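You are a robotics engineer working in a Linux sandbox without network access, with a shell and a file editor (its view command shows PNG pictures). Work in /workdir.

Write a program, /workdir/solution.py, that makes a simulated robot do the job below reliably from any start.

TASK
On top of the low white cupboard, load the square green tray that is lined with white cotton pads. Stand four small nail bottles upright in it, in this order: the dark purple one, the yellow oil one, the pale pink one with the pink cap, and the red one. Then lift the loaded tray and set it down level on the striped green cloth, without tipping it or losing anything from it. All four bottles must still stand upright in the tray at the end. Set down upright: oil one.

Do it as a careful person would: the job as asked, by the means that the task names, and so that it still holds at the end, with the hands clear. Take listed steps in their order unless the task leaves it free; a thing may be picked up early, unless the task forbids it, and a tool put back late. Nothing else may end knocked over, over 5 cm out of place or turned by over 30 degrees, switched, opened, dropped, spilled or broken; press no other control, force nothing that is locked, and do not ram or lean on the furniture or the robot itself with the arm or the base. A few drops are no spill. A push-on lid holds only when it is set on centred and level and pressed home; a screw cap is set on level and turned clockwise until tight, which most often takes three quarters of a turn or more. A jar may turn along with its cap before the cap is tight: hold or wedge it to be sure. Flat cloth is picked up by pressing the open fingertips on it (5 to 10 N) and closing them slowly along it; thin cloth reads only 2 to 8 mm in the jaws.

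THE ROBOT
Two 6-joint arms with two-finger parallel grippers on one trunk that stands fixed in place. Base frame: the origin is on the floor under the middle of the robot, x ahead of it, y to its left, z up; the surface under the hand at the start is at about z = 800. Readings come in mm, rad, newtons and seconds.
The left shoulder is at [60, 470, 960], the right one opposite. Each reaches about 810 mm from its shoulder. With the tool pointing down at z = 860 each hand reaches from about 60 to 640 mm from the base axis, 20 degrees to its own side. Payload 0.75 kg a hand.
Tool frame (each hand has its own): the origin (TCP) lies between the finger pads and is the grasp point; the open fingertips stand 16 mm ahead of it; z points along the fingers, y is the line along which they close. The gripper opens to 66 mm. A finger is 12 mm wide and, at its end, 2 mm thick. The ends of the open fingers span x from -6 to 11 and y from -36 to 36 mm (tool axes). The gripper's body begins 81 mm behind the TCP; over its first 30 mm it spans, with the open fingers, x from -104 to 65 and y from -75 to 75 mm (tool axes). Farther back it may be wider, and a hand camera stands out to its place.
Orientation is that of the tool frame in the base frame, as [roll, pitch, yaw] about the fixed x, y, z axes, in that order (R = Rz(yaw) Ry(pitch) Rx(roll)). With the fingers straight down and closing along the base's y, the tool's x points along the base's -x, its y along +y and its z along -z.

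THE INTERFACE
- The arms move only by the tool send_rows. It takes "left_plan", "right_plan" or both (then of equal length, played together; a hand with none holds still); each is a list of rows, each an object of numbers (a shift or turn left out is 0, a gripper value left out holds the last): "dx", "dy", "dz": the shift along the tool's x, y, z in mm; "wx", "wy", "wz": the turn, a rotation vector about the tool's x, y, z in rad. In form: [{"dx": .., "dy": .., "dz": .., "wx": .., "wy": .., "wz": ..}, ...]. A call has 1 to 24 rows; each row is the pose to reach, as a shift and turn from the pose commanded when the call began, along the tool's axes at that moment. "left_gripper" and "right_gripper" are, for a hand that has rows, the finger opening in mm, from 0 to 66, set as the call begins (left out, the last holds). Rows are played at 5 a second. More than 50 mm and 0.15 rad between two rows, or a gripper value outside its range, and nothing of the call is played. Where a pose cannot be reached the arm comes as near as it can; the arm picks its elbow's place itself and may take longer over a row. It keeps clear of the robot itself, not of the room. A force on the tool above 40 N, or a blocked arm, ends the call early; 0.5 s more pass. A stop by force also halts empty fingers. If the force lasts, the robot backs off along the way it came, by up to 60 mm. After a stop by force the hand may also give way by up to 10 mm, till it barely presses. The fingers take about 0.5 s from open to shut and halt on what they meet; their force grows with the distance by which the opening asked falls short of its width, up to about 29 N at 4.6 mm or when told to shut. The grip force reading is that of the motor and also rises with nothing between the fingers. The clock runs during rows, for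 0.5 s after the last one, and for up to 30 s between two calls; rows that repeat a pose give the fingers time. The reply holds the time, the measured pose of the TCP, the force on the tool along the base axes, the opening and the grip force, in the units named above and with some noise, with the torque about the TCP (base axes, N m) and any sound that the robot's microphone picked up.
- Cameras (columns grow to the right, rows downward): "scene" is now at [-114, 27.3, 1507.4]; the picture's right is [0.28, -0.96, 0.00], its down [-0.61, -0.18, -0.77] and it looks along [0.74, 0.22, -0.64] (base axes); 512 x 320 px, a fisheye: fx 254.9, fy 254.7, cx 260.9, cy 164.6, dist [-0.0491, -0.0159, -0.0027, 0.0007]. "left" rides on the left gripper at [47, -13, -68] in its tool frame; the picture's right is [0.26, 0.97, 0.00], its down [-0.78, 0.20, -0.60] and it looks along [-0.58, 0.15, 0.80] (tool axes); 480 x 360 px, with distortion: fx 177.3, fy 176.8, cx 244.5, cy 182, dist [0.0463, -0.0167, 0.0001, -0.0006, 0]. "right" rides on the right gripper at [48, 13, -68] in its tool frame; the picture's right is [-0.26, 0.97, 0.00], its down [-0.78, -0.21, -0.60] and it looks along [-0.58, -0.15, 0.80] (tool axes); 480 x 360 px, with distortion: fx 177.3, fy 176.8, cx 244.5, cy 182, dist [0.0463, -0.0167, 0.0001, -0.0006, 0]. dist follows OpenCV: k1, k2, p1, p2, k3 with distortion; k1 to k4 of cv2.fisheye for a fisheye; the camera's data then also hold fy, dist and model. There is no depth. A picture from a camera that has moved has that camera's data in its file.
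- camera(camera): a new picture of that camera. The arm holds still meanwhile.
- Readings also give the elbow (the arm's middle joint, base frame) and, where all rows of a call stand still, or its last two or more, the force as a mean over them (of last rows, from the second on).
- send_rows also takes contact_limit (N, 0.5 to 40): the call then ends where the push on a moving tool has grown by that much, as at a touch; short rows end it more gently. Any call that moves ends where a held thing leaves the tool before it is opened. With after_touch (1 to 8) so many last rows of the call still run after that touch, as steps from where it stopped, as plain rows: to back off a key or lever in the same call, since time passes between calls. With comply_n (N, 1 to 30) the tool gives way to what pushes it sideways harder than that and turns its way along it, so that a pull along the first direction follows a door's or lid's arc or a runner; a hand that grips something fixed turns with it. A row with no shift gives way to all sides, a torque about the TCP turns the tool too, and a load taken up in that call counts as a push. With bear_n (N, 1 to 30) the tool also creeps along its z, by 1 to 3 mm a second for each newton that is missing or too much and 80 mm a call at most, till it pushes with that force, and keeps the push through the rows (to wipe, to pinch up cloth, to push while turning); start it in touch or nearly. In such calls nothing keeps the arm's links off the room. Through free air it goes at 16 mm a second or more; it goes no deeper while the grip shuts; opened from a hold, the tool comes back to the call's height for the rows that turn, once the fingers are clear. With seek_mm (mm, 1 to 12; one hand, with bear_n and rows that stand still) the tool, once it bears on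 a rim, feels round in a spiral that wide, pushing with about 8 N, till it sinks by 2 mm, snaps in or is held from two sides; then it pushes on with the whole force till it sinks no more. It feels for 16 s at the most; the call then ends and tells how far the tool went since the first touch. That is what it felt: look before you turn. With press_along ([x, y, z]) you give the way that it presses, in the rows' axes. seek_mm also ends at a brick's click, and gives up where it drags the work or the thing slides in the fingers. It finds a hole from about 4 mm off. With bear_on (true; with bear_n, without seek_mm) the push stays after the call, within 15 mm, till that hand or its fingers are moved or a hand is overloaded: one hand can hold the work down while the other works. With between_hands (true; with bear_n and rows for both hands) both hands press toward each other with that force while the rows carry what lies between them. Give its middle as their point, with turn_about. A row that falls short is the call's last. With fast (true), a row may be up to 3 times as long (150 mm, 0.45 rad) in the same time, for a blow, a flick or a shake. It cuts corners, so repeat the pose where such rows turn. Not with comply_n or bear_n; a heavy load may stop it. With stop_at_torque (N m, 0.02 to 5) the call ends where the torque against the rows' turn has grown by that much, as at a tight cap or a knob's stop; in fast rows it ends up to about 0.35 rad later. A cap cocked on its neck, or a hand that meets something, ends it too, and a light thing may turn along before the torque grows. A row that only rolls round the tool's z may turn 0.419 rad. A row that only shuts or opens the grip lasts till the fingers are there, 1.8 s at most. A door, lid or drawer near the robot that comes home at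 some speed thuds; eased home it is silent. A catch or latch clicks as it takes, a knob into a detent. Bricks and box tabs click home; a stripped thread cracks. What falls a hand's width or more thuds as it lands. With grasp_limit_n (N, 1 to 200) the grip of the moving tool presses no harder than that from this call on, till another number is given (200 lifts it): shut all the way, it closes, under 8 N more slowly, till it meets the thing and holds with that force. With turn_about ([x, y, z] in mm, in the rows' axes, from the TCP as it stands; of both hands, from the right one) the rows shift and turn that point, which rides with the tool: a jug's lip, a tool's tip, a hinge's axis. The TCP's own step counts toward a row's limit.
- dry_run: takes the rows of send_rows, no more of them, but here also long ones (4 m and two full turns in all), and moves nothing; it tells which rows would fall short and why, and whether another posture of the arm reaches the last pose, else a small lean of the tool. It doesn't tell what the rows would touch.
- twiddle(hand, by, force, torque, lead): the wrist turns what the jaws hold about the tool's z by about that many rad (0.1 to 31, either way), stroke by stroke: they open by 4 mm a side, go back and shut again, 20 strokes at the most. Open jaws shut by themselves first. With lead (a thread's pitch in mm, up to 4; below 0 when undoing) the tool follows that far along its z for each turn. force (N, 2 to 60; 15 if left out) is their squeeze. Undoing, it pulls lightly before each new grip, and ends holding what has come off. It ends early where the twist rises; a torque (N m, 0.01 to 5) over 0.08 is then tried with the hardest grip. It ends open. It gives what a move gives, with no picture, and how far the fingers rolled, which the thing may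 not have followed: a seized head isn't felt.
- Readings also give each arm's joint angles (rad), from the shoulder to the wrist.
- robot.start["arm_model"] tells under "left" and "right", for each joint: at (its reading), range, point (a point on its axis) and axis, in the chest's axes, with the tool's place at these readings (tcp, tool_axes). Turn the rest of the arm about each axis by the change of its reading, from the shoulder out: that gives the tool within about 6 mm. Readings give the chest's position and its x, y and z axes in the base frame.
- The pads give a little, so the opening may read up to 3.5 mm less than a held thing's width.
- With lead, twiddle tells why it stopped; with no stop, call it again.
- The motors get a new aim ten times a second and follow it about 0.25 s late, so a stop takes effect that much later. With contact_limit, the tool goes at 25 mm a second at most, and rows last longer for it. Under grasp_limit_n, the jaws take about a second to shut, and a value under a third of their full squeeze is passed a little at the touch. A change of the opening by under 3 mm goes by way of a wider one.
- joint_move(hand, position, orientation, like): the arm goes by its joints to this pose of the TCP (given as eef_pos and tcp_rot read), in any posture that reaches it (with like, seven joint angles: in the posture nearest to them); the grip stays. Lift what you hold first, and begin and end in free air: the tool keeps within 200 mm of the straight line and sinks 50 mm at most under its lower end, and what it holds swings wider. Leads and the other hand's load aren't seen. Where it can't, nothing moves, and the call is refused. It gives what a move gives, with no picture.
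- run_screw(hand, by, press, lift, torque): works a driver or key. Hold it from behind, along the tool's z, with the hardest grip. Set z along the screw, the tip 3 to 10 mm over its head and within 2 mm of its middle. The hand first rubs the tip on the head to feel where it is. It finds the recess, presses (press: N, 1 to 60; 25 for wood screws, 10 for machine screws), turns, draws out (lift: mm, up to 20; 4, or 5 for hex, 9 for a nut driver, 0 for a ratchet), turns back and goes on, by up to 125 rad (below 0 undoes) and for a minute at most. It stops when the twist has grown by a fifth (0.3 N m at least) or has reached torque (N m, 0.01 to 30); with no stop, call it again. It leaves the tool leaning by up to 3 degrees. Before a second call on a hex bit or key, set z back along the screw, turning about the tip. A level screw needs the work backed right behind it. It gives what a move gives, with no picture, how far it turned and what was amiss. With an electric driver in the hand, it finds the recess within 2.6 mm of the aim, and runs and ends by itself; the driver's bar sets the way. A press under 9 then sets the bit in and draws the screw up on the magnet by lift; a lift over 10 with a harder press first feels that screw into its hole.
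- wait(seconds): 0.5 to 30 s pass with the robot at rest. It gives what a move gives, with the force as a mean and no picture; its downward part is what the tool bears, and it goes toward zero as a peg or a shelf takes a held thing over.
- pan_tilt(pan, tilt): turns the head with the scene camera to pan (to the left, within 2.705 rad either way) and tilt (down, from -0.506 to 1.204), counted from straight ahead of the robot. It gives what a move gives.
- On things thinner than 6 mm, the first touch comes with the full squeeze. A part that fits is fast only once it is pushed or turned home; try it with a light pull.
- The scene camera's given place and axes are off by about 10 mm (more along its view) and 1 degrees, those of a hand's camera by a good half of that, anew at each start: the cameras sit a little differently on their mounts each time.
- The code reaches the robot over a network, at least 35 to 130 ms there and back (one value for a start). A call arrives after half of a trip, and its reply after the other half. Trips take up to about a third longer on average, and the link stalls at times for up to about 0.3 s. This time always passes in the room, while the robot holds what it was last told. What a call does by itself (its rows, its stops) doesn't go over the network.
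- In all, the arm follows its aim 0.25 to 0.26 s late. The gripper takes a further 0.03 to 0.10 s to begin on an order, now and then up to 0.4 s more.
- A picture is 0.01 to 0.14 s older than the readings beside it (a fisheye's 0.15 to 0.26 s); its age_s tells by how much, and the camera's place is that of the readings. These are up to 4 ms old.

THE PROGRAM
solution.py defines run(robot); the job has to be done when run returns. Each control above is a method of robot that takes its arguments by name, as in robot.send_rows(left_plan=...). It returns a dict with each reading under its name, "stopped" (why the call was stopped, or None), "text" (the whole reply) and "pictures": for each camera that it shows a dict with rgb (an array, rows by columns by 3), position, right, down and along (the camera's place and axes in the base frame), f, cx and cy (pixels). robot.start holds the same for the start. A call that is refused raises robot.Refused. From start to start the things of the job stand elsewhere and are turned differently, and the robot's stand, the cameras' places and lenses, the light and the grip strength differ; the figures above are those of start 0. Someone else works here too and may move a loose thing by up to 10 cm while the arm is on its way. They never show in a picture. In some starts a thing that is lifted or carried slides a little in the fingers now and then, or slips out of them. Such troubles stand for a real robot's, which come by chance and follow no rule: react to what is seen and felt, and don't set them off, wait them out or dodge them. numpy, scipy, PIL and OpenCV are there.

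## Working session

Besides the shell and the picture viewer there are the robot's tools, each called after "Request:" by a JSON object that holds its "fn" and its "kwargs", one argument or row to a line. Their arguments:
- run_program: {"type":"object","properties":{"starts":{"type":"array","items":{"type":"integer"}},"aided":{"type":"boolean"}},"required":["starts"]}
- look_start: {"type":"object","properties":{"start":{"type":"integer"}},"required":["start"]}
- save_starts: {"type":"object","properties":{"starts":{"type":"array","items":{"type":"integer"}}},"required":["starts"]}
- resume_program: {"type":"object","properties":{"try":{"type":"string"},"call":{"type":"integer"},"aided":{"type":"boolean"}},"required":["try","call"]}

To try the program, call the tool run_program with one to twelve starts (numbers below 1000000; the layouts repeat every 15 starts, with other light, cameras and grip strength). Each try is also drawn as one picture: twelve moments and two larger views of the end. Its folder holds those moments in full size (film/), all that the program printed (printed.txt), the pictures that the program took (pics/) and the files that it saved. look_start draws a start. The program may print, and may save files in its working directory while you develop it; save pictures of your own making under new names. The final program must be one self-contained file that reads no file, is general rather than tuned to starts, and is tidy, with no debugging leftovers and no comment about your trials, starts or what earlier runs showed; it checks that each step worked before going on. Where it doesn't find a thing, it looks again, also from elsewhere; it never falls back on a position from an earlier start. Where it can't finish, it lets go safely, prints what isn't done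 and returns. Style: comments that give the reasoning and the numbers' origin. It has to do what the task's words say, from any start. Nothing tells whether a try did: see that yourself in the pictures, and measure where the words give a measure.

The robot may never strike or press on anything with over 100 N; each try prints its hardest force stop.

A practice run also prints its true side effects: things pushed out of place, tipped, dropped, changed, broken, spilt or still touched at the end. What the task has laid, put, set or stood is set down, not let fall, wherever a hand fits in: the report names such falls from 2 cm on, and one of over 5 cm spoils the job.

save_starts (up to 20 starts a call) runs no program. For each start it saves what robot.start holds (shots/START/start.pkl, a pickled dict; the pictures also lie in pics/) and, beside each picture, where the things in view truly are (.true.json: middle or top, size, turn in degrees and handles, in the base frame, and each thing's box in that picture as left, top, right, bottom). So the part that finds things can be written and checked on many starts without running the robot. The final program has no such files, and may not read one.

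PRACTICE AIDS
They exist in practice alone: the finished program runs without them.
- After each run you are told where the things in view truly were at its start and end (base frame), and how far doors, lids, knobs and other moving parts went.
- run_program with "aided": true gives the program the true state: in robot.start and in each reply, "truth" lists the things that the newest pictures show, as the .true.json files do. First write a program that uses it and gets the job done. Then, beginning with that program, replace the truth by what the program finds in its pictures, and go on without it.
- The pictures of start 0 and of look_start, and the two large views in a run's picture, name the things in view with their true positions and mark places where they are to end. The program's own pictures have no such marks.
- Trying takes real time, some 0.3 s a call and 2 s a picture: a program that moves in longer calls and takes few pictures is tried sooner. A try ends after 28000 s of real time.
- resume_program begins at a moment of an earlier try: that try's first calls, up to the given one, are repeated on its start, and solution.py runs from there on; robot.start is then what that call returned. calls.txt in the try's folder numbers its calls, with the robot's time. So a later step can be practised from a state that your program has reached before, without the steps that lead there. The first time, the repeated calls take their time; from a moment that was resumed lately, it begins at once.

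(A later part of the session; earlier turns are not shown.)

```bash
cd /workdir/dev && sed -n 1,380p p6_job.py
```

```text
from p5_plan import *
#--
# ---------------------------------------------------------------- The job

ORDER = ['purple', 'oil', 'pink', 'red']
TABLE = 800.0           # as given; the calibration refines it
# Where the left hand waits and watches: out of the right arm's way, and over the tallest things on its side of the cupboard.
PARK = np.array([290.0, 190.0, 1125.0])
# Places to look at in a search; together their pictures cover what the right hand reaches of the cupboard.
LOOKOUTS = [(450, -40), (420, -260), (440, 90), (540, -120), (330, -100), (540, 40), (330, 60), (500, -330)]
# Views of the tray as (distance, lean, swing, roll), in mm and degrees, which between them turn every joint.
CALIBRATION_VIEWS = [(260, 30, 0, 0), (190, 25, -35, 0), (160, 0, 0, -50), (135, 0, 0, 50),
                     (160, 25, 30, 0), (170, 42, 0, 0), (300, 10, -20, 0)]
SHORT_HOLD = CAP_TOP - 6        # higher up, half of each pad is off the cap
TRAY_LIFT = 38.0        # well clear of the cloth even if the tray sags, and no great fall should it slip
TRAY_LEG = 70.0         # the tray is carried so far between two checks
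MOST_SAG = np.radians(8)        # the tray's far edge then hangs 18 mm low, and is still clear of the cloth
MOST_MISHAPS, MOST_ALIKE = 12, 4        # what has failed in the same way so often won't work next time either


class Job:
    def __init__(self, robot):
        self.hand, self.watcher = Hand(robot, 'right'), Hand(robot, 'left')
        self.ready = self.parked = False
        self.table = TABLE
        self.tray = self.cloth = None           # their poses
        self.bottles = {}
        self.lost = []                          # the bottles that are no longer where they were last seen
        self.wall = self.square = None          # by which wall the tray is to be carried, and at which yaw set down
        self.first = self.places = None         # where the bottles first stood, and a grid of places free of other things
        self.front, self.clutter = None, []     # the x of the cupboard's edge, and blocks round the other things on it
        self.held = self.held_width = None      # the bottle in the fingers (tool frame), and their opening on it
        self.home = None                        # where it stood
        self.pinch = None                       # the tray in the fingers
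        self.stood = 0                          # so many bottles stand in the tray in their order
        self.carried = False                    # the tray has been carried since the last one was stood in it
        self.upset = False                      # a step has failed, so what is known may no longer be true

    # ---- What is known

    def loaded(self, kind):
        bottle = self.bottles.get(kind)
        return bool(bottle) and bottle.tilt() < 0.15 and off_middle(bottle.foot, self.tray) < TRAY_HALF - 12

    def others(self, kind):
        return [b for k, b in self.bottles.items() if k != kind and k not in self.lost]

    def fallen(self):
        return [k for k, b in self.bottles.items() if b.fallen() and k not in self.lost]

    def on_cloth(self, p):
        return self.cloth is not None and off_middle(p, self.cloth) < CLOTH_HALF

    def ground(self, p):
        """The point under p on the cupboard, or on the cloth."""
        return np.r_[p[:2], self.table + CLOTH_HIGH * self.on_cloth(p)]

    def take_tray(self, p, yaw):
        """The tray now rests at p, and what stood in it has moved with it."""
        tray = self.ground(p), yawed(yaw)
        for kind in list(filter(self.loaded, ORDER)):
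            self.bottles[kind] = Bottle(kind, self.bottles[kind].seen_from(*self.tray).placed(*tray).foot)
        self.tray = tray

    def left_to_do(self):
        left = ['the %s bottle is not stood in the tray' % kind for kind in ORDER[self.stood:]]
        if not (self.carried and all(map(self.on_cloth, corners(self.tray)))):
            left.append('the loaded tray is not set down on the cloth')
        return left

    # ---- Looking

    def park(self):
        if not self.parked:
            self.watcher.move(PARK, facing(PARK, np.r_[LOOKOUTS[0], TABLE]))
            self.parked = True

    def watch(self, target):
        """Turns the left hand's camera on target, from as near as it reaches but outside the right hand's 260 mm."""
        target = np.r_[target[:2], self.table]
        way = unit((PARK - target) * [1, 1, 0])
        for back in range(260, 700, 20):
            p = target + min(back, (PARK - target) @ way) * way + (PARK[2] - self.table) * UP
            if self.watcher.chain.slack(p, facing(p, target)) > 2 * SLACK:
                break
        self.parked = False
        self.watcher.move(p, facing(p, target))

    def clear_height(self, R):
        """The TCP's height at which all of the hand passes well over the caps."""
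        return self.table + CAP_TOP + 26 - (HAND[OPEN_PICK] @ R[2]).min()

    def rise(self):
        p, R = self.hand.pose()
        if p[2] < self.clear_height(R):
            self.hand.move(np.r_[p[:2], self.clear_height(R)], step=10)

    def go(self, p, R, grip):
        """Takes the empty hand there, over all the bottles, with the left one out of its way."""
        self.park()
        way = self.hand.sweep(p, R, 30)
        self.hand.follow([(np.r_[place[:2], max(place[2], self.clear_height(axes) - 4)], axes) for place, axes in way], grip)

    def look_at(self, target, distance=260.0, lean=30, swing=0, roll=0):
        """A picture of target from the right hand (angles in degrees), which leans further where it wouldn't reach."""
        hand, target = self.hand, np.r_[target[:2], self.table]
        for degrees in range(lean, 66, 3):
            R = pointing(bearing(target - hand.chain.shoulder) + np.radians(swing), np.radians(degrees)) @ yawed(np.radians(roll))
            p = target - distance * R[:, 2]
            p[2] = max(p[2], self.clear_height(R))
            while room(p + HAND[OPEN_PICK] @ R.T, self.clutter) < 2 * ROOM:
                p[2] += 5
            if hand.chain.slack(p, R) > 1.5 * SLACK and hand.posture(p, R) is not None:
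                self.go(p, R, OPEN_WIDE)
                break
        return hand.look()

    def see_tray(self, views):
        """Takes the tray's place from these views. False if they don't show it."""
        def fitted(p, R, bottles=()):
            return TrayFit(views, self.ground(p), R, bottles=bottles, ground=CLOTH_GREEN if self.on_cloth(p) else 1)
        fit = fitted(*self.tray, self.bottles.values())
        for some in [views] + [[v] for v in views if len(views) > 1]:
            found = not fit.sure and seek_tray(some, self.table)
            other = found and fitted(*found)
            if other and other.sure:
                fit = other
        if fit.good:        # a square looks the same after each quarter turn; the nearest keeps its walls' numbers
            yaw = bearing(self.tray[1][:, 0])
            self.take_tray(fit.p, yaw + wrap(bearing(fit.R[:, 0]) - yaw, np.pi / 2))
        return fit.good

    def see_cloth(self, views):
        """Takes the cloth's place from these views. False if they don't show it."""
        found = seek_cloth(views, self.table, self.tray)
        self.cloth = found or self.cloth
        return bool(found)

    def still_there(self, kind, views):
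        """Whether two of the views show the bottle about where it was. If so, takes its place from them."""
        was = self.bottles[kind]
        bottle, agree = fit_cap(views, was, (6, 6, 2, 0.05, 0.05, 0.1), others=self.others(kind))
        there = len(agree) >= 2 and apart(bottle.foot, was.foot) < 8 and bottle.rests(self.table)
        if there:
            self.bottles[kind] = bottle
        return there

    def see_bottle(self, kind, views, tried):
        """Takes the bottle's place from two or more views. False if they don't show it."""
        known = kind in self.bottles
        if len(views) < 2:
            return False
        if known and self.still_there(kind, views):
            return True
        bottle = seek_bottle(views, kind, self.table)
        if known and not bottle and len(views) > 2:
            bottle = self.seek_fallen(kind, views[-4:], tried)
        if bottle:
            self.bottles[kind] = bottle
        return bool(bottle)

    def seek_fallen(self, kind, views, tried):
        """Far views only hint at a lying bottle, which may have rolled some 200 mm. Three near, steep ones tell how it lies."""
        others = self.others(kind)
        guesses = guess_bottles(views, kind, self.table, self.bottles[kind].foot, 210, FLAT[::2], others)
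        caps = (guess.at(CAP_MIDDLE) for guess in guesses)
        cap = next((c for c in caps if c[0] > self.front and all(apart(c, t) > 25 for t in tried)), None)
        if cap is None or len(tried) > 3:
            return None
        tried.append(cap)
        near = [self.look_at(cap, 130, lean, swing) for lean, swing in ((15, 45), (0, 0), (15, -45))]
        return seek_bottle(near, kind, self.table, cap, 24, UPRIGHT + FLAT + PROPPED, others)

    def find(self, name, see, views, was, distance):
        """Looks till see(views) has it: where it was, from three sides, and then all over the cupboard."""
        views = list(views)
        places = [(was, swing) for swing in (0, 30, -30) if was is not None] + [(t, 0) for t in LOOKOUTS]
        while not (views and see(views)):
            if not places:
                raise Mishap('the %s is not to be seen' % name)
            target, swing = places.pop(0)
            views.append(self.look_at(target, distance, 20, swing))

    def find_tray(self, views):
        was = self.tray[0]
        self.find('tray', lambda v: self.see_tray(v[-2:]), views, was, 170)
        if apart(self.tray[0], was) > 25:       # it was seen off the picture's middle: look straight at it
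            self.see_tray([self.look_at(self.tray[0], 170, 20)])

    def find_cloth(self, views=()):
        was = self.cloth and self.cloth[0]
        self.find('cloth', self.see_cloth, views, was, 300)
        if was is not None and apart(self.cloth[0], was) > 25:
            self.see_cloth([self.look_at(self.cloth[0], 300, 20)])

    def find_bottle(self, kind, views):
        was, tried = self.bottles.get(kind), []
        self.find(kind + ' bottle', lambda v: self.see_bottle(kind, v, tried), views, was and was.foot, 220)

    def survey(self):
        """Finds everything anew, and counts the bottles that still stand in the tray."""
        self.park()
        views = [self.watcher.look()] + [self.look_at(self.tray[0], 200, 25, swing) for swing in (-25, 25)]
        self.find_tray(views)
        self.find_cloth()
        self.lost = [kind for kind in ORDER if not self.still_there(kind, views)]
        for kind in list(self.lost):
            with suppress(Mishap):
                self.find_bottle(kind, views)
                self.lost.remove(kind)
        if self.lost and not self.fallen():     # fallen ones may hide it, and are dealt with first
            raise Mishap('the %s bottle is not to be seen' % self.lost[0])
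        self.stood = min([self.stood] + [k for k, kind in enumerate(ORDER) if not self.loaded(kind)])

    # ---- Getting ready

    def see_fingers(self, hand):
        """Calibrates a camera on its fingers, at two openings. Before something dark they don't show, so the hand turns."""
        for _ in range(4):
            views = []
            for width in (44, OPEN_WIDE):
                hand.hold(3, width)
                views.append(hand.look())
            if fit_mount(hand, views):
                return
            hand.move(hand.pose()[0], hand.pose()[1] @ yawed(0.4))
        raise Mishap('the %s camera does not show its fingers' % hand.side)

    def calibrate_arms(self):
        """Finds the tray and calibrates both arms on it. Gives the views taken, which show the whole cupboard."""
        hand, watcher = self.hand, self.watcher
        views = [watcher.look()]
        for lookout in LOOKOUTS:
            views.append(self.look_at(lookout))
            found = seek_tray(views[-1:], TABLE) or seek_tray(views, TABLE)
            if found:
                break
        else:
            raise Mishap('the tray is not to be seen')
        target, fits = found[0], []
        views = views[:1] + [self.look_at(target, *how) for how in CALIBRATION_VIEWS]
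        views += [self.look_at(LOOKOUTS[k]) for k in (2, 0, 1)]
        self.parked = False
        for shift, roll in (([90, -110, 0], 0.6), ([10, -160, 0], -0.6), ([70, -60, 0], -0.3)):
            watcher.move(PARK + shift, facing(PARK + shift, target, roll))
            views.append(watcher.look())
        self.park()
        for view in views:      # uncalibrated, each view puts the tray some centimetres and degrees off
            found = seek_tray([view], TABLE)
            if found and apart(found[0], target) < 70:
                fits.append(TrayFit([view], *found, spans=(12, 6, 3, 2.5), spread=(20, 20, 15, 0.06, 0.06, 0.1)))
        fits = [fit for fit in fits if fit.good]
        while sum(f.edges[0][0].hand is hand for f in fits) >= 5:
            self.tray, misses = calibrate([hand, watcher], fits, TABLE)
            if max(misses) < 1.5:       # pixels; a view that is further off took something else for a wall
                return views
            fits.pop(int(np.argmax(misses)))
        raise Mishap('too few pictures agree on the tray')

    def get_ready(self):
        # The left hand gains its height in the first part of its way, before it comes to the tall things.
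        z, way = self.watcher.pose()[0][2], self.watcher.line(PARK, facing(PARK, np.r_[LOOKOUTS[0], TABLE]), 20)
        self.watcher.follow([(np.r_[p[:2], min(z + 2.5 * (p[2] - z), PARK[2])], R) for p, R in way])
        self.parked = True
        self.see_fingers(self.hand)
        self.see_fingers(self.watcher)
        views = self.calibrate_arms()
        self.table, self.bottles, self.cloth = self.tray[0][2], {}, None
        for view in views:
            view.update()
        for kind in ORDER:
            self.find_bottle(kind, views)
        self.find_cloth(views)
        yaw = bearing(self.tray[1][:, 0])
        self.square = yaw + np.clip(wrap(bearing(self.cloth[1][:, 0]) - yaw, np.pi / 2), -MOST_TURN, MOST_TURN)
        self.wall = self.wall_grip([])[0]
        self.mark_out()
        self.ready = True

    def mark_out(self):
        """Between the bottles, the tray and the middle of the cloth the cupboard's top is free. As the pictures show,
        other things stand close behind the bottles, up to 140 mm high, and a spray bottle of 280 mm farther to their left."""
        self.first = {kind: bottle.foot for kind, bottle in self.bottles.items()}
        feet = np.array(list(self.first.values()))
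        hull = cv2.convexHull(np.float32([*feet, self.tray[0], *corners(self.cloth)])[:, :2].copy())
        grid = level_grid(MAP_X[::8], MAP_Y[::8], 0).reshape(-1, 3)
        self.places = [p for p in grid if cv2.pointPolygonTest(hull, tuple(p[:2]), True) > -5]
        self.front = min(self.cloth[0][0] - CLOTH_HALF, self.tray[0][0] - TRAY_HALF) - 2 * BODY_RADIUS
        (back, left), half = feet[:, :2].max(0) + [45, 130], 1000
        self.clutter = [Block((np.array([x, y, self.table]), np.eye(3)), half, high)
                        for x, y, high in ((back + half, 0, 140), (0, left + half, 280))]

    # ---- The bottles

    def hover(self, p, R):
        """Over and a little behind the grasp p, R, where the camera shows the whole bottle."""
        p = p + 45 * UP - 30 * unit(np.cross(R[:, 1], UP))
        return np.r_[p[:2], max(p[2], self.clear_height(R))], R

    def cap_grip(self, kind):
        plan = plan_pick(self.hand.chain, self.bottles[kind], self.others(kind))
        if plan is None:
            raise Mishap('the %s bottle is out of reach' % kind)
        return plan[1:]

    def approach(self, kind):
        """Brings the hand before the bottle, and follows it if it has been moved meanwhile."""
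        for _ in range(4):
            was = self.bottles[kind]
            if was.fallen():
                raise Mishap('the %s bottle lies' % kind)
            self.go(*self.hover(*self.cap_grip(kind)), OPEN_PICK)
            view = self.hand.look()
            bottle, agree = fit_cap([view], was)
            if agree and apart(bottle.foot, was.foot) < 8:
                self.bottles[kind] = bottle
                return
            bottle = seek_bottle([view], kind, self.table, was.foot)
            if bottle:
                self.bottles[kind] = bottle
            else:
                self.find_bottle(kind, [view, self.watcher.look()])
        raise Mishap('the %s bottle does not stay where it is' % kind)

    def pick(self, kind):
        """Takes the bottle by its cap. The camera centres the fingers to 1 mm, so that neither tips it as they shut."""
        self.approach(kind)
        hand, bottle, (p, R) = self.hand, self.bottles[kind], self.cap_grip(kind)
        hand.move(p, R, step=12)
        for _ in range(4):
            view = hand.look()
            seen, agree = fit_cap([view], bottle, (6, 6, 1.5, 0.01, 0.01, 0.01))
            if not agree and cap_scores([view], kind, bottle.foot[None, None], UP).max() < 0.05:
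                raise Mishap('the %s bottle is not between the fingers' % kind)
            self.bottles[kind] = bottle = seen if agree else bottle
            p = bottle.at(GRIP_HEIGHT) - R @ PAD
            if (np.abs((p - hand.pose()[0]) @ R) < [2.5, 1.0, 2.5]).all():
                break
            hand.move(p, R, step=6)
        self.grip(bottle)
        self.home = bottle.foot

    def grip(self, bottle):
        self.hand.hold(4, 0)
        if not self.holding():
            self.hand.hold(3, OPEN_PLACE)
            raise Mishap('the fingers missed the %s bottle' % bottle.kind)
        self.held, self.held_width = gripped(bottle.seen_from(*self.hand.pose())), self.hand.width

    def holding(self):
        """The opening fits a bottle: from the cap's thin end, less what the pads give, to the body."""
        return 12 < self.hand.width < 2 * BODY_RADIUS + 1

    def in_hand(self):
        """Sees where the bottle now sits in the fingers: it can slide and turn in their middle plane only. Gives the view."""
        p, R = self.hand.pose()
        if not self.holding():
            raise Mishap('the %s bottle has slipped out' % self.held.kind)
        view, was = self.hand.look(), self.held.placed(p, R)
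        axes = np.c_[np.cross(R[:, 1], was.axis), R[:, 1], was.axis]
        fits = [fit_cap([view], was.varied(-slide * was.axis), (1, 1, 4, 0.002, 0.04, 0.002), axes) for slide in (0, 7, 14, 21)]
        bottle, agree = max(fits, key=lambda f: f[0].support)
        if not agree:       # the fingers close further as the cap slides down in them; 0.3 mm may be their pads settling
            bottle = was.varied(-max(self.held_width - self.hand.width - 0.3, 0) / CAP_TAPER * was.axis)
        self.held, self.held_width = gripped(bottle.seen_from(p, R)), self.hand.width
        return view

    def too_low(self):
        """By how much the held bottle hangs under the height at which it is carried."""
        return self.table + CARRY - self.held.placed(*self.hand.pose()).foot[2]

    def lift(self):
        self.hand.move(self.hand.pose()[0] + self.too_low() * UP, step=6, within=3)
        return self.in_hand()

    def choose_spot(self):
        """The held bottle's place in the tray, in the tray's frame."""
        spots = tray_spots(self.tray, self.wall)
        placed = [self.bottles[k] for k in ORDER if k != self.held.kind and self.loaded(k)]
        for bottle in placed:
```

```bash
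cd /workdir/dev && sed -n 380,720p p6_job.py; cat tracer.py inject.py off.py
```

```text
        for bottle in placed:
            spots.pop(int(np.argmin([apart(s, bottle.foot) for s in spots])))
        waiting = [b for b in map(self.bottles.get, ORDER) if b not in placed]
        return (plan_spots(self.hand.chain, waiting, spots, placed) - self.tray[0]) @ self.tray[1]

    def standing_on(self, spot):
        """The hand's pose at which the held bottle stands on spot."""
        plan = plan_place(self.hand.chain, self.held, self.hand.pose()[1], spot, self.others(self.held.kind))
        if plan is None:
            raise Mishap('the place for the %s bottle is out of reach' % self.held.kind)
        return plan[1:]

    def carry(self, spot):
        """Brings the held bottle over spot: low and round the others, and over them only where there is no such way.
        It goes in short legs, since a bottle that has slid down would push the tray along."""
        hand = self.hand
        for _ in range(6):
            if self.too_low() > 5:
                self.lift()
                continue
            p, R = self.standing_on(spot)
            over = np.r_[p[:2], p[2] - spot[2] + self.table + CARRY]
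            way = plan_carry(hand.chain, self.held, hand.pose(), (over, R), self.others(self.held.kind))
            if way is None:
                self.hop(over, R)
            for pose in way or [(over, R)]:
                hand.move(*pose, step=10)
                if abs(hand.width - self.held_width) > 0.15:        # one step of the reading
                    self.in_hand()
                if self.too_low() > 7:
                    break
            else:
                return
        raise Mishap('the %s bottle keeps sliding in the fingers' % self.held.kind)

    def hop(self, p, R):
        """Takes the held bottle over the pose p, R, at the least height at which nothing is in its way."""
        hand, others = self.hand, self.others(self.held.kind) + self.clutter
        points, way = np.vstack([HAND[OPEN_PLACE], self.held.points()]), hand.sweep(p, R, 16)
        for lift in range(20, 130, 10):
            clouds = [place + lift * UP + points @ axes.T for place, axes in way]
            if min(min(room(c, others), c[:, 2].min() - self.table - TRAY_HIGH) for c in clouds) > ROOM:
                break
        hand.move(hand.pose()[0] + lift * UP, step=8, within=4)
        hand.follow([(place + lift * UP, axes) for place, axes in way])

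    def settle(self, p, R):
        """Lowers what the hand holds till it rests, with the hand at p, R. The arm gives about 1 mm for each newton,
        so aiming a little too deep presses gently; friction may hold it up, and then it aims deeper."""
        self.hand.move(p - 1 * UP, R, step=3.5, free=False)
        if self.hand.pose()[0][2] > p[2] + 2:
            self.hand.move(p - 3.5 * UP, R, step=3.5, free=False)

    def put_down(self, p, R, width=OPEN_PLACE):
        """Lets go of the held bottle once it rests, with the hand at p, R."""
        self.hand.move(p + 9 * UP, R, step=6, within=2)
        self.settle(p, R)
        self.hand.hold(4, width)
        self.bottles[self.held.kind] = self.held.placed(p, R)
        self.held = None

    def set_down(self, p, R):
        """Stands the held bottle down; the fingers leave its cap upwards before the hand draws back."""
        self.put_down(p, R)
        p, R = self.hand.pose()
        self.hand.follow(self.hand.line(p + 30 * UP, R, 10) + [self.hover(p, R)])

    def load(self, kind):
        self.pick(kind)
        view = self.lift()
        if grip_height(self.held) > SHORT_HOLD:
            self.home = None        # it is put down where it is, and taken anew
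            raise Mishap('the %s bottle has slid to the end of its cap' % kind)
        self.see_tray([view, self.watcher.look()])
        place = self.choose_spot()
        spot = self.tray[0] + self.tray[1] @ place
        for _ in range(4):
            self.carry(spot)
            if not self.see_tray([self.in_hand(), self.watcher.look()]):
                raise Mishap('the tray is not under the %s bottle' % kind)
            was, spot = spot, self.tray[0] + self.tray[1] @ place
            if apart(spot, was) < 6:
                break
        else:
            raise Mishap('the tray does not stay where it is')
        self.set_down(*self.standing_on(spot))
        view = self.hand.look()
        bottle, agree = fit_cap([view], self.bottles[kind], (6, 6, 1.5, 0.03, 0.03, 0.01))
        if agree:
            self.bottles[kind] = bottle
        else:
            self.find_bottle(kind, [view, self.watcher.look()])
        if not self.loaded(kind):
            raise Mishap('the %s bottle does not stand in the tray' % kind)
        self.stood, self.carried = self.stood + 1, False

    # ---- A fallen bottle

    def take_fallen(self, kind, width, p, R):
        """Comes down along the fingers to the grasp p, R, corrects it by a close look, and grips."""
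        hand, was = self.hand, self.bottles[kind]
        near = p - 28 * R[:, 2]
        self.go(np.r_[near[:2], max(near[2], self.clear_height(R))], R, width)
        hand.move(near, R, step=10, within=2)
        bottle, agree = fit_cap([hand.look()], was, (6, 6, 1, 0.02, 0.02, 0.08))
        if not agree:
            bottle = was
        hand.move(p + (bottle.at(CAP_MIDDLE) - was.at(CAP_MIDDLE)) * [1, 1, 0], R, step=6, within=2.5)
        self.grip(bottle)
        self.home = None

    def open_places(self):
        """The places at which a bottle is clear of the tray and of the cloth's edge."""
        return np.array([self.ground(p) for p in self.places
                         if off_middle(p, self.tray) > TRAY_HALF + 30 and abs(off_middle(p, self.cloth) - CLOTH_HALF) > 22])

    def spots_aside(self, kind):
        """The best places to stand a bottle out of the way: with room for the open fingers, and near where it first stood."""
        def worth(place):
            return min(room(place + BODY_RADIUS * UP, self.others(kind)), 70) - 0.1 * apart(place, self.first[kind])
        return sorted(self.open_places(), key=worth, reverse=True)[:8]

    def move_fallen(self, kind):
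        """Stands a fallen bottle up or, if no grasp allows that, lays it down so that one will. False if it can't be got at."""
        hand, bottle, obstacles = self.hand, self.bottles[kind], self.others(kind) + self.clutter
        grasps = fallen_grasps(hand.chain, bottle, obstacles, self.tray, self.ground(bottle.foot)[2] + TRAY_FLOOR)
        obstacles.append(Block(self.tray, TRAY_HALF, TRAY_HIGH))
        beds = plan_beds(hand, kind, self.open_places(), obstacles, self.cloth)
        plan = plan_rescue(hand, bottle, grasps[:150], self.spots_aside(kind), beds[:40], obstacles)
        if plan is None:
            return False
        width, grasp, (p, R) = plan
        end = bottle.seen_from(*grasp).placed(p, R)
        self.take_fallen(kind, width, *grasp)
        self.hop(p, R)
        if end.fallen():
            self.put_down(p, R, width)
            hand.move(p - 28 * R[:, 2], R, step=8)
            self.rise()
        else:
            self.in_hand()
            self.set_down(*self.standing_on(self.ground(end.foot)))
        self.find_bottle(kind, [self.watcher.look()])
        return True

    def make_way(self):
        """Takes the standing bottle that is nearest to the fallen ones out of their way, if it is within the fingers' span."""
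        lying = [self.bottles[kind] for kind in self.fallen()]
        near = {k: room(b.points(), lying) for k, b in self.bottles.items() if not b.fallen() and k not in self.lost}
        if min(near.values(), default=100) > 50:
            raise Mishap('the fallen %s bottle cannot be got at' % lying[0].kind)
        kind = min(near, key=near.get)
        self.pick(kind)
        self.stood = min(self.stood, ORDER.index(kind))
        self.lift()
        spot = self.spots_aside(kind)[0]
        self.carry(spot)
        self.in_hand()
        self.set_down(*self.standing_on(spot))
        raise Mishap('the %s bottle stood in the way of a fallen one' % kind)

    def right_up(self, turn_no):
        """Stands up one of the fallen bottles; with each turn_no it begins with another."""
        fallen = self.fallen()
        kind = next(filter(self.move_fallen, np.roll(fallen, -turn_no).tolist()), None)
        if kind is None:
            self.make_way()
        if self.bottles[kind].fallen():
            self.move_fallen(kind)
        if self.bottles[kind].fallen():
            raise Mishap('the %s bottle still lies' % kind)
        self.upset = len(fallen + self.lost) > 1        # those that lay beside it may have rolled

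    # ---- The tray

    def wall_grip(self, bottles):
        plan = plan_tray(self.hand, self.tray, self.cloth[0], wrap(self.square - bearing(self.tray[1][:, 0])), bottles)
        if plan is None:
            raise Mishap('the tray or the cloth is out of reach')
        return plan

    def take_wall(self, wall, p, R):
        """Comes down astride the wall till the fingertips stand on the ground, and pinches it."""
        hand, was = self.hand, self.tray[0]
        p = p + (self.ground(p)[2] - was[2]) * UP       # the tray may lie across the cloth's edge
        self.go(p + 105 * UP, R, 0)
        empty = hand.squeeze
        self.watch(was)
        hand.move(p + 105 * UP, R, within=2, grip=OPEN_WALL)
        hand.move(p + 60 * UP, R, step=10, within=2)
        # The fingers have 5 mm of room across the wall; along it, twice that does no harm.
        if not self.see_tray([hand.look(), self.watcher.look()]) or (np.abs((self.tray[0] - was) @ R)[:2] > [10, 4.5]).any():
            raise Mishap('the tray is not under the hand')
        hand.move(p + 18 * UP, R, step=10, within=1.2)
        hand.move(p + 4 * UP, R, step=5, free=False)
        hand.hold(3, 6)     # nearly shut before they touch the pads, which they would drag along
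        hand.move(p - 3 * UP, R, step=3, free=False)
        if hand.pose()[0][2] > p[2] + 2:
            hand.move(p - 6 * UP, R, step=3, free=False)
        if hand.pose()[0][2] > p[2] + 5:
            raise Mishap('the fingers do not get down beside the wall')
        hand.hold(5, 0)
        # The wall sinks into the pads and reads only tenths of a mm, but it raises the squeeze by a quarter or more.
        if hand.width < 0.15 and hand.squeeze < 1.2 * empty:
            hand.hold(3, 4.5)
            raise Mishap('the fingers missed the wall')
        out = self.tray[1] @ SIDES[wall]        # the fingers have drawn the wall between them
        drawn = self.tray[0] + out * ((hand.pose()[0] + hand.pose()[1] @ FINGER_END - self.tray[0]) @ out - WALL)
        self.take_tray(drawn, bearing(self.tray[1][:, 0]))
        self.pinch = Pinch(hand.look(), (self.tray[0], turn(-SAG * np.cross(UP, out)) @ self.tray[1]), self.bottles.values())

    def pinching(self):
        """The squeeze is steady within 3 % on the wall, and falls by over 20 % without it."""
        return self.hand.squeeze > 0.89 * self.pinch.squeeze

    def hanging(self):
        """The place and yaw of the pinched tray."""
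        p, R = self.hand.pose()
        return p + R @ self.pinch.p, bearing(R @ self.pinch.R[:, 0])

    def holding_tray_at(self, p, yaw):
        """The hand's pose at which the pinched tray is level at p."""
        R = yawed(yaw) @ self.pinch.R.T
        return p - R @ self.pinch.p, R

    def check_pinch(self):
        if not self.pinching():
            raise Mishap('the tray has slipped out')
        if self.pinch.sag(self.hand.look()) > MOST_SAG:
            raise Mishap('the tray sags in the fingers')

    def carry_tray(self):
        self.survey()
        if self.stood < len(ORDER):
            return
        hand = self.hand
        self.take_wall(*self.wall_grip(list(self.bottles.values())))
        hand.move(hand.pose()[0] + TRAY_LIFT * UP, step=5, free=False)
        self.check_pinch()
        start, yaw = self.hanging()
        legs = int(np.ceil(apart(start, self.cloth[0]) / TRAY_LEG))
        for part in np.linspace(0, 1, legs + 1)[1:]:
            place = np.r_[(start + part * (self.cloth[0] - start))[:2], self.table + TRAY_LIFT]
            hand.move(*self.holding_tray_at(place, yaw + part * wrap(self.square - yaw)), step=10, free=False)
            self.check_pinch()
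        self.put_tray_down()
        self.carried = True
        self.survey()

    def put_tray_down(self):
        """Lowers the tray, level, till it rests; then the fingers go straight up between the bottles."""
        hand, (p, yaw) = self.hand, self.hanging()
        rest = max(self.ground(corner)[2] for corner in corners((p, yawed(yaw))))
        p, R = self.holding_tray_at(np.r_[p[:2], rest], yaw)
        hand.move(p + 10 * UP, R, step=5, free=False)
        if not self.pinching():     # empty fingers must not come down on the wall: that would tip the tray up
            raise Mishap('the tray has slipped out')
        self.settle(p, R)
        self.take_tray(*self.hanging())
        self.pinch = None
        # The inner fingertip stands on the cotton pads and would ruck them up under the bottles:
        # it opens just enough to free the 3 mm wall, and further only once it is off them.
        hand.hold(4, 4.5)
        p, R = hand.pose()
        hand.move(p + 6 * UP, R, step=3, free=False)
        hand.hold(3, 9)
        hand.move(p + 25 * UP, R, step=6)
        hand.move(p + 110 * UP, levelling(R[:, 2], -UP) @ R, step=10)

    # ---- The whole

    def free_hand(self):
        """After a mishap: puts down what the hand still holds, and takes the hand up out of the way."""
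        hand = self.hand
        if self.pinch and self.pinching():
            self.put_tray_down()
        elif self.pinch:
            self.take_tray(*self.hanging())
            self.pinch = None
        if self.held and self.holding() and self.home is not None:
            home, self.home = self.home, None       # should this fail too, the bottle is put down where it then is
            self.carry(home)
            self.set_down(*self.standing_on(home))
        if self.held:
            p, R = hand.pose()
            bottle = self.held.placed(p, R)
            p = p + (self.ground(bottle.foot)[2] - bottle.points()[:, 2].min()) * UP
            if self.holding():
                self.put_down(p, R, OPEN_PICK)
            else:       # it is sought first under where it slipped
                hand.hold(3, OPEN_PLACE)
                self.bottles[bottle.kind], self.held = self.held.placed(p, R), None
        self.rise()

    def step(self, mishaps):
        """Does what is next, after so many mishaps."""
        if self.upset:
            self.free_hand()
            if self.ready:
                self.survey()
            self.upset = False
        elif not self.ready:
            self.get_ready()
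        elif self.fallen():
            self.right_up(mishaps)
        elif self.stood < len(ORDER):
            self.load(ORDER[self.stood])
        else:
            self.carry_tray()

    def do(self):
        mishaps = []
        while self.upset or self.left_to_do():
            try:
                self.step(len(mishaps))
            except Mishap as mishap:
                self.upset = True
                mishaps.append(str(mishap))
                print('A step failed: %s.' % mishap)
                if len(mishaps) >= MOST_MISHAPS or mishaps.count(str(mishap)) >= MOST_ALIKE:
                    return self.give_up()
        print('The four bottles stand in the tray, and the tray stands on the cloth.')

    def give_up(self):
        for _ in range(3):
            try:
                self.free_hand()
                break
            except Mishap as mishap:
                print('The hand is not yet free: %s.' % mishap)
        print('Not done: %s.' % '; '.join(self.left_to_do() or ['the end could not be checked']))


def run(robot):
    Job(robot).do()
"""dev wrapper: prints what Job does next to the truth"""
from p6_job import *
import p6_job,pickle,traceback
from spy import Spy
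N=dict(purple='plum polish bottle',oil='cuticle oil bottle',pink='pink gel bottle',red='red polish bottle',tray='cotton pad tray',cloth='small terry cloth')
def f(x):
    if isinstance(x,np.ndarray): return '('+','.join('%.1f'%v for v in x)+')'
    return '%.1f'%x if isinstance(x,(float,np.floating)) else str(x)
LOG=open('trace.txt','w')
def say(*a): LOG.write(' '.join(map(f,a))+'\n');LOG.flush()
def foot(t,k):
    return np.array(t['centre'])-[0,0,23 if k in ORDER else 6 if k=='tray' else 3]
def snap(job):
    return pickle.dumps(({h.side:{k:v for k,v in h.__dict__.items() if k not in('robot','reply')} for h in(job.hand,job.watcher)},{k:v for k,v in job.__dict__.items() if k not in('hand','watcher','fit') and not callable(v)}))
def restore(job,robot,path,call):
    S=pickle.load(open(path,'rb'));H,k=pickle.loads(S[call])
    for h in(job.hand,job.watcher):h.__dict__.update(H[h.side])
    job.__dict__.update({a:b for a,b in k.items() if a in job.__dict__})
    if job.ready and job.first is None:   # an older snapshot
        k0=pickle.loads(S[min(S)])[1];now=job.bottles,job.tray;job.bottles,job.tray=k0['bottles'],k0['tray']
        if job.bottles['purple'].foot[0]<job.cloth[0][0]+100 or job.loaded('purple'):
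            job.bottles={k:Bottle(k,job.cloth[0]+d) for k,d in zip(ORDER,([118,162,0],[118,262,0],[73,352,0],[-37,362,0]))}
        yaw=bearing(job.tray[1][:,0]);job.square=yaw+np.clip(wrap(bearing(job.cloth[1][:,0])-yaw,np.pi/2),-MOST_TURN,MOST_TURN)
        job.mark_out();job.bottles,job.tray=now
SAGS=[];_sag=Pinch.sag
def sag(self,v):
    r=_sag(self,v);SAGS.append(np.degrees(r));return r
Pinch.sag=sag
def run(robot,resume=None,todo=None):
    robot=Spy(robot);T=robot.T;S={}
    if resume:
        robot.start=pickle.load(open(f'/workdir/runs/{resume[0]}/log.pkl','rb'))[0]
    job=Job(robot)
    if resume: restore(job,robot,f'/workdir/runs/{resume[0]}/snaps.pkl',resume[1])
    def clock():return next((r['clock'] for n,a,r in robot.log[::-1] if 'clock' in r),0)
    def tr(k):
        t=T.get(N[k]);return '' if not t else f"true {f(foot(t,k))} tilt {t.get('tilt')} yaw {t.get('yaw')}"
    def wrapm(name,after):
        m=getattr(job,name,None)
        if m is None:return
        def g(*a,**k):
            try:r=m(*a,**k)
            except Mishap as e:
                if not hasattr(e,'said'):say(len(robot.log),name,'MISHAP',str(e)[:200]);e.said=1
                raise
            S[len(robot.log)]=snap(job)
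            if after:say(len(robot.log),'%.0fs'%clock(),name,*after(r,*a))
            return r
        setattr(job,name,g)
    def err(k,p): return p-foot(T[N[k]],k)-(job.table-800)*UP if N[k] in T else p
    def world():
        h=job.held;p,R=job.hand.pose();b=Bottle(h.kind,p+R@h.foot,R@h.axis);return [h.kind,'tool',h.foot,'err',err(h.kind,b.foot),'tilt',np.degrees(b.tilt()),tr(h.kind),'w',job.hand.width]
    def every():return ['tray',err('tray',job.tray[0]),'cloth',err('cloth',job.cloth[0])]+[err(k,job.bottles[k].foot) for k in ORDER]
    wrapm('get_ready',lambda r:['z',job.table]+every()+[np.degrees(job.hand.offset)])
    wrapm('survey',lambda r:every()+[job.stood,job.fallen(),job.lost,tr('tray')])
    wrapm('pick',lambda r,k:world());wrapm('in_hand',lambda r:world())
    wrapm('load',lambda r,k:[k,'in tray',(job.bottles[k].foot-job.tray[0])@job.tray[1],'err',err(k,job.bottles[k].foot),tr(k),'tray',err('tray',job.tray[0]),tr('tray')])
    wrapm('take_wall',lambda r,*a:['tip',job.hand.pose()[0]+job.hand.pose()[1]@FINGER_END-job.table*UP,job.hand.width,job.hand.squeeze,tr('tray')])
    wrapm('check_pinch',lambda r,*a:['tip',job.hand.pose()[0]+job.hand.pose()[1]@FINGER_END-job.table*UP,job.hand.width,job.hand.squeeze,tr('tray'),[T[N[k]]['tilt'] for k in ORDER if N[k] in T],'sag',SAGS[-1]])
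    wrapm('free_hand',lambda r:[]);wrapm('carry_tray',None);wrapm('set_down',None);wrapm('carry',None);wrapm('right_up',None);wrapm('make_way',None);wrapm('move_fallen',lambda r,k:[k,r,job.bottles[k].at(23),job.bottles[k].axis*100,tr(k)]);wrapm('take_fallen',lambda r,*a:world());wrapm('put_down',None)
    try: todo(job) if todo else job.do();say('RESULT',job.left_to_do(),job.upset)
    except Exception as e:
        say(traceback.format_exc());print(repr(e))
    for i,(n,a,r) in enumerate(robot.log):
        if r.get('stopped'):say('STOP',i+1,r['stopped'][:150])
    open('state.pkl','wb').write(snap(job));pickle.dump(S,open('snaps.pkl','wb'))
    robot.save()
from p6_job import *
def adopt(job):
    """takes the arms' readings as they are (a foreign run's moment), after a stop"""
    r=job.hand.robot.wait(seconds=0.5)
    for h in(job.hand,job.watcher):
        h.take(r);h.aim=h.q.copy()
def after_stop():
    def todo(job):
        adopt(job);job.upset=True
        return job.do()
    return todo
def drop_on_wall(side,along,off):
    """drops the held bottle with its axis off mm outside the wall that faces side (base frame)"""
    def todo(job):
        n=max(SIDES@job.tray[1].T,key=lambda n:n@side)
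        job.carry(job.tray[0]+n*(WALL+off)+along*np.cross(UP,n)+2*UP)
        job.hand.hold(6,grip=50)
        job.upset=True
        return job.do()
    return todo
def drop_tray(part,lift=TRAY_LIFT,limit=None):
    """lets the lifted tray go part of the way to the cloth; limit: first weakens the grip so that it pivots"""
    def todo(job):
        hand=job.hand
        hand.move(hand.pose()[0]+lift*UP,step=5,free=False)
        p,yaw=job.hanging()
        if part:hand.move(hand.pose()[0]+part*(job.cloth[0]-p)*[1,1,0],step=10,free=False)
        try:
            if limit:
                r=hand.robot.send_rows(right_plan=[{'dx':0}]*8,right_gripper=0,grasp_limit_n=limit)
                r=hand.robot.send_rows(right_plan=[{'dx':0}]*2,right_gripper=5,grasp_limit_n=200)
            hand.hold(3,grip=5);hand.hold(3,grip=0)
        except Mishap: pass
        job.upset=True
        return job.do()
    return todo
def refind(**was):
    def todo(job):
        for k,p in was.items(): job.bottles[k]=Bottle(k,np.r_[p,job.table+5])
        job.upset=True
        return job.do()
    return todo
"""offline helpers: a Job at a snapshot, views from a log"""
from p6_job import *
import pickle,tracer,sys,types,functools
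from replay import show
np.set_printoptions(precision=2,suppress=True,linewidth=200)
@functools.cache
def log(run): return pickle.load(open(f'/workdir/runs/{run}/log.pkl','rb'))
def job_at(run,call):
    r=types.SimpleNamespace(start=log(run)[0]);j=Job(r);tracer.restore(j,r,f'/workdir/runs/{run}/snaps.pkl',call);return j
def snaps(run): return sorted(pickle.load(open(f'/workdir/runs/{run}/snaps.pkl','rb')))
def vw(j,run,c):
    L=log(run)[1];last=log(run)[0]
    for n,a,r in L[:c]:
        if 'right_eef_pos' in r:last=r
    j.hand.take(last);j.watcher.take(last);n,a,r=L[c-1];h=j.hand if a['camera']=='right' else j.watcher
    v=View(r['pictures'][h.side],h);v.call=c;return v
def cams(run,a,b): return [i+1 for i,(n,_,_) in enumerate(log(run)[1]) if n=='camera' and a<=i+1<=b]
def truth(run,c,after=0):
    T={}
    for n,a,r in log(run)[1][after:c]:
        t=r.get('truth')
        for x in (t['things'] if isinstance(t,dict) else t or []):T[x['name']]=x
    out={}
    for k in ORDER:
        b,c_=T.get(tracer.N[k]),T.get(tracer.N[k].replace('bottle','brush'))
        if b and c_:
            ax=unit(np.array(c_['centre'])-b['centre']);out[k]=Bottle(k,np.array(b['centre'])-23*ax,ax)
    return out
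COL=dict(purple=(255,0,255),oil=(0,255,255),pink=(255,200,0),red=(0,0,255))
def drawb(v,b,im,s=1,c=None):
    for u in v.pixels(b.outline(v.place)[0]):cv2.circle(im,tuple(int(x) for x in (u+.5)*s),1,c or COL[b.kind],-1)
def sheet(ims,cols,path='/workdir/view/a.png'):
    ims=ims+[ims[0]*0]*(-len(ims)%cols)
    cv2.imwrite(path,np.vstack([np.hstack(ims[k:k+cols]) for k in range(0,len(ims),cols)]))
def pic(v,bs=(),g=.6):
    im=np.ascontiguousarray(show(v,g))
    for b in bs:drawb(v,b,im)
    cv2.putText(im,str(getattr(v,'call','')),(3,14),0,.5,(0,255,255),1);return im
```

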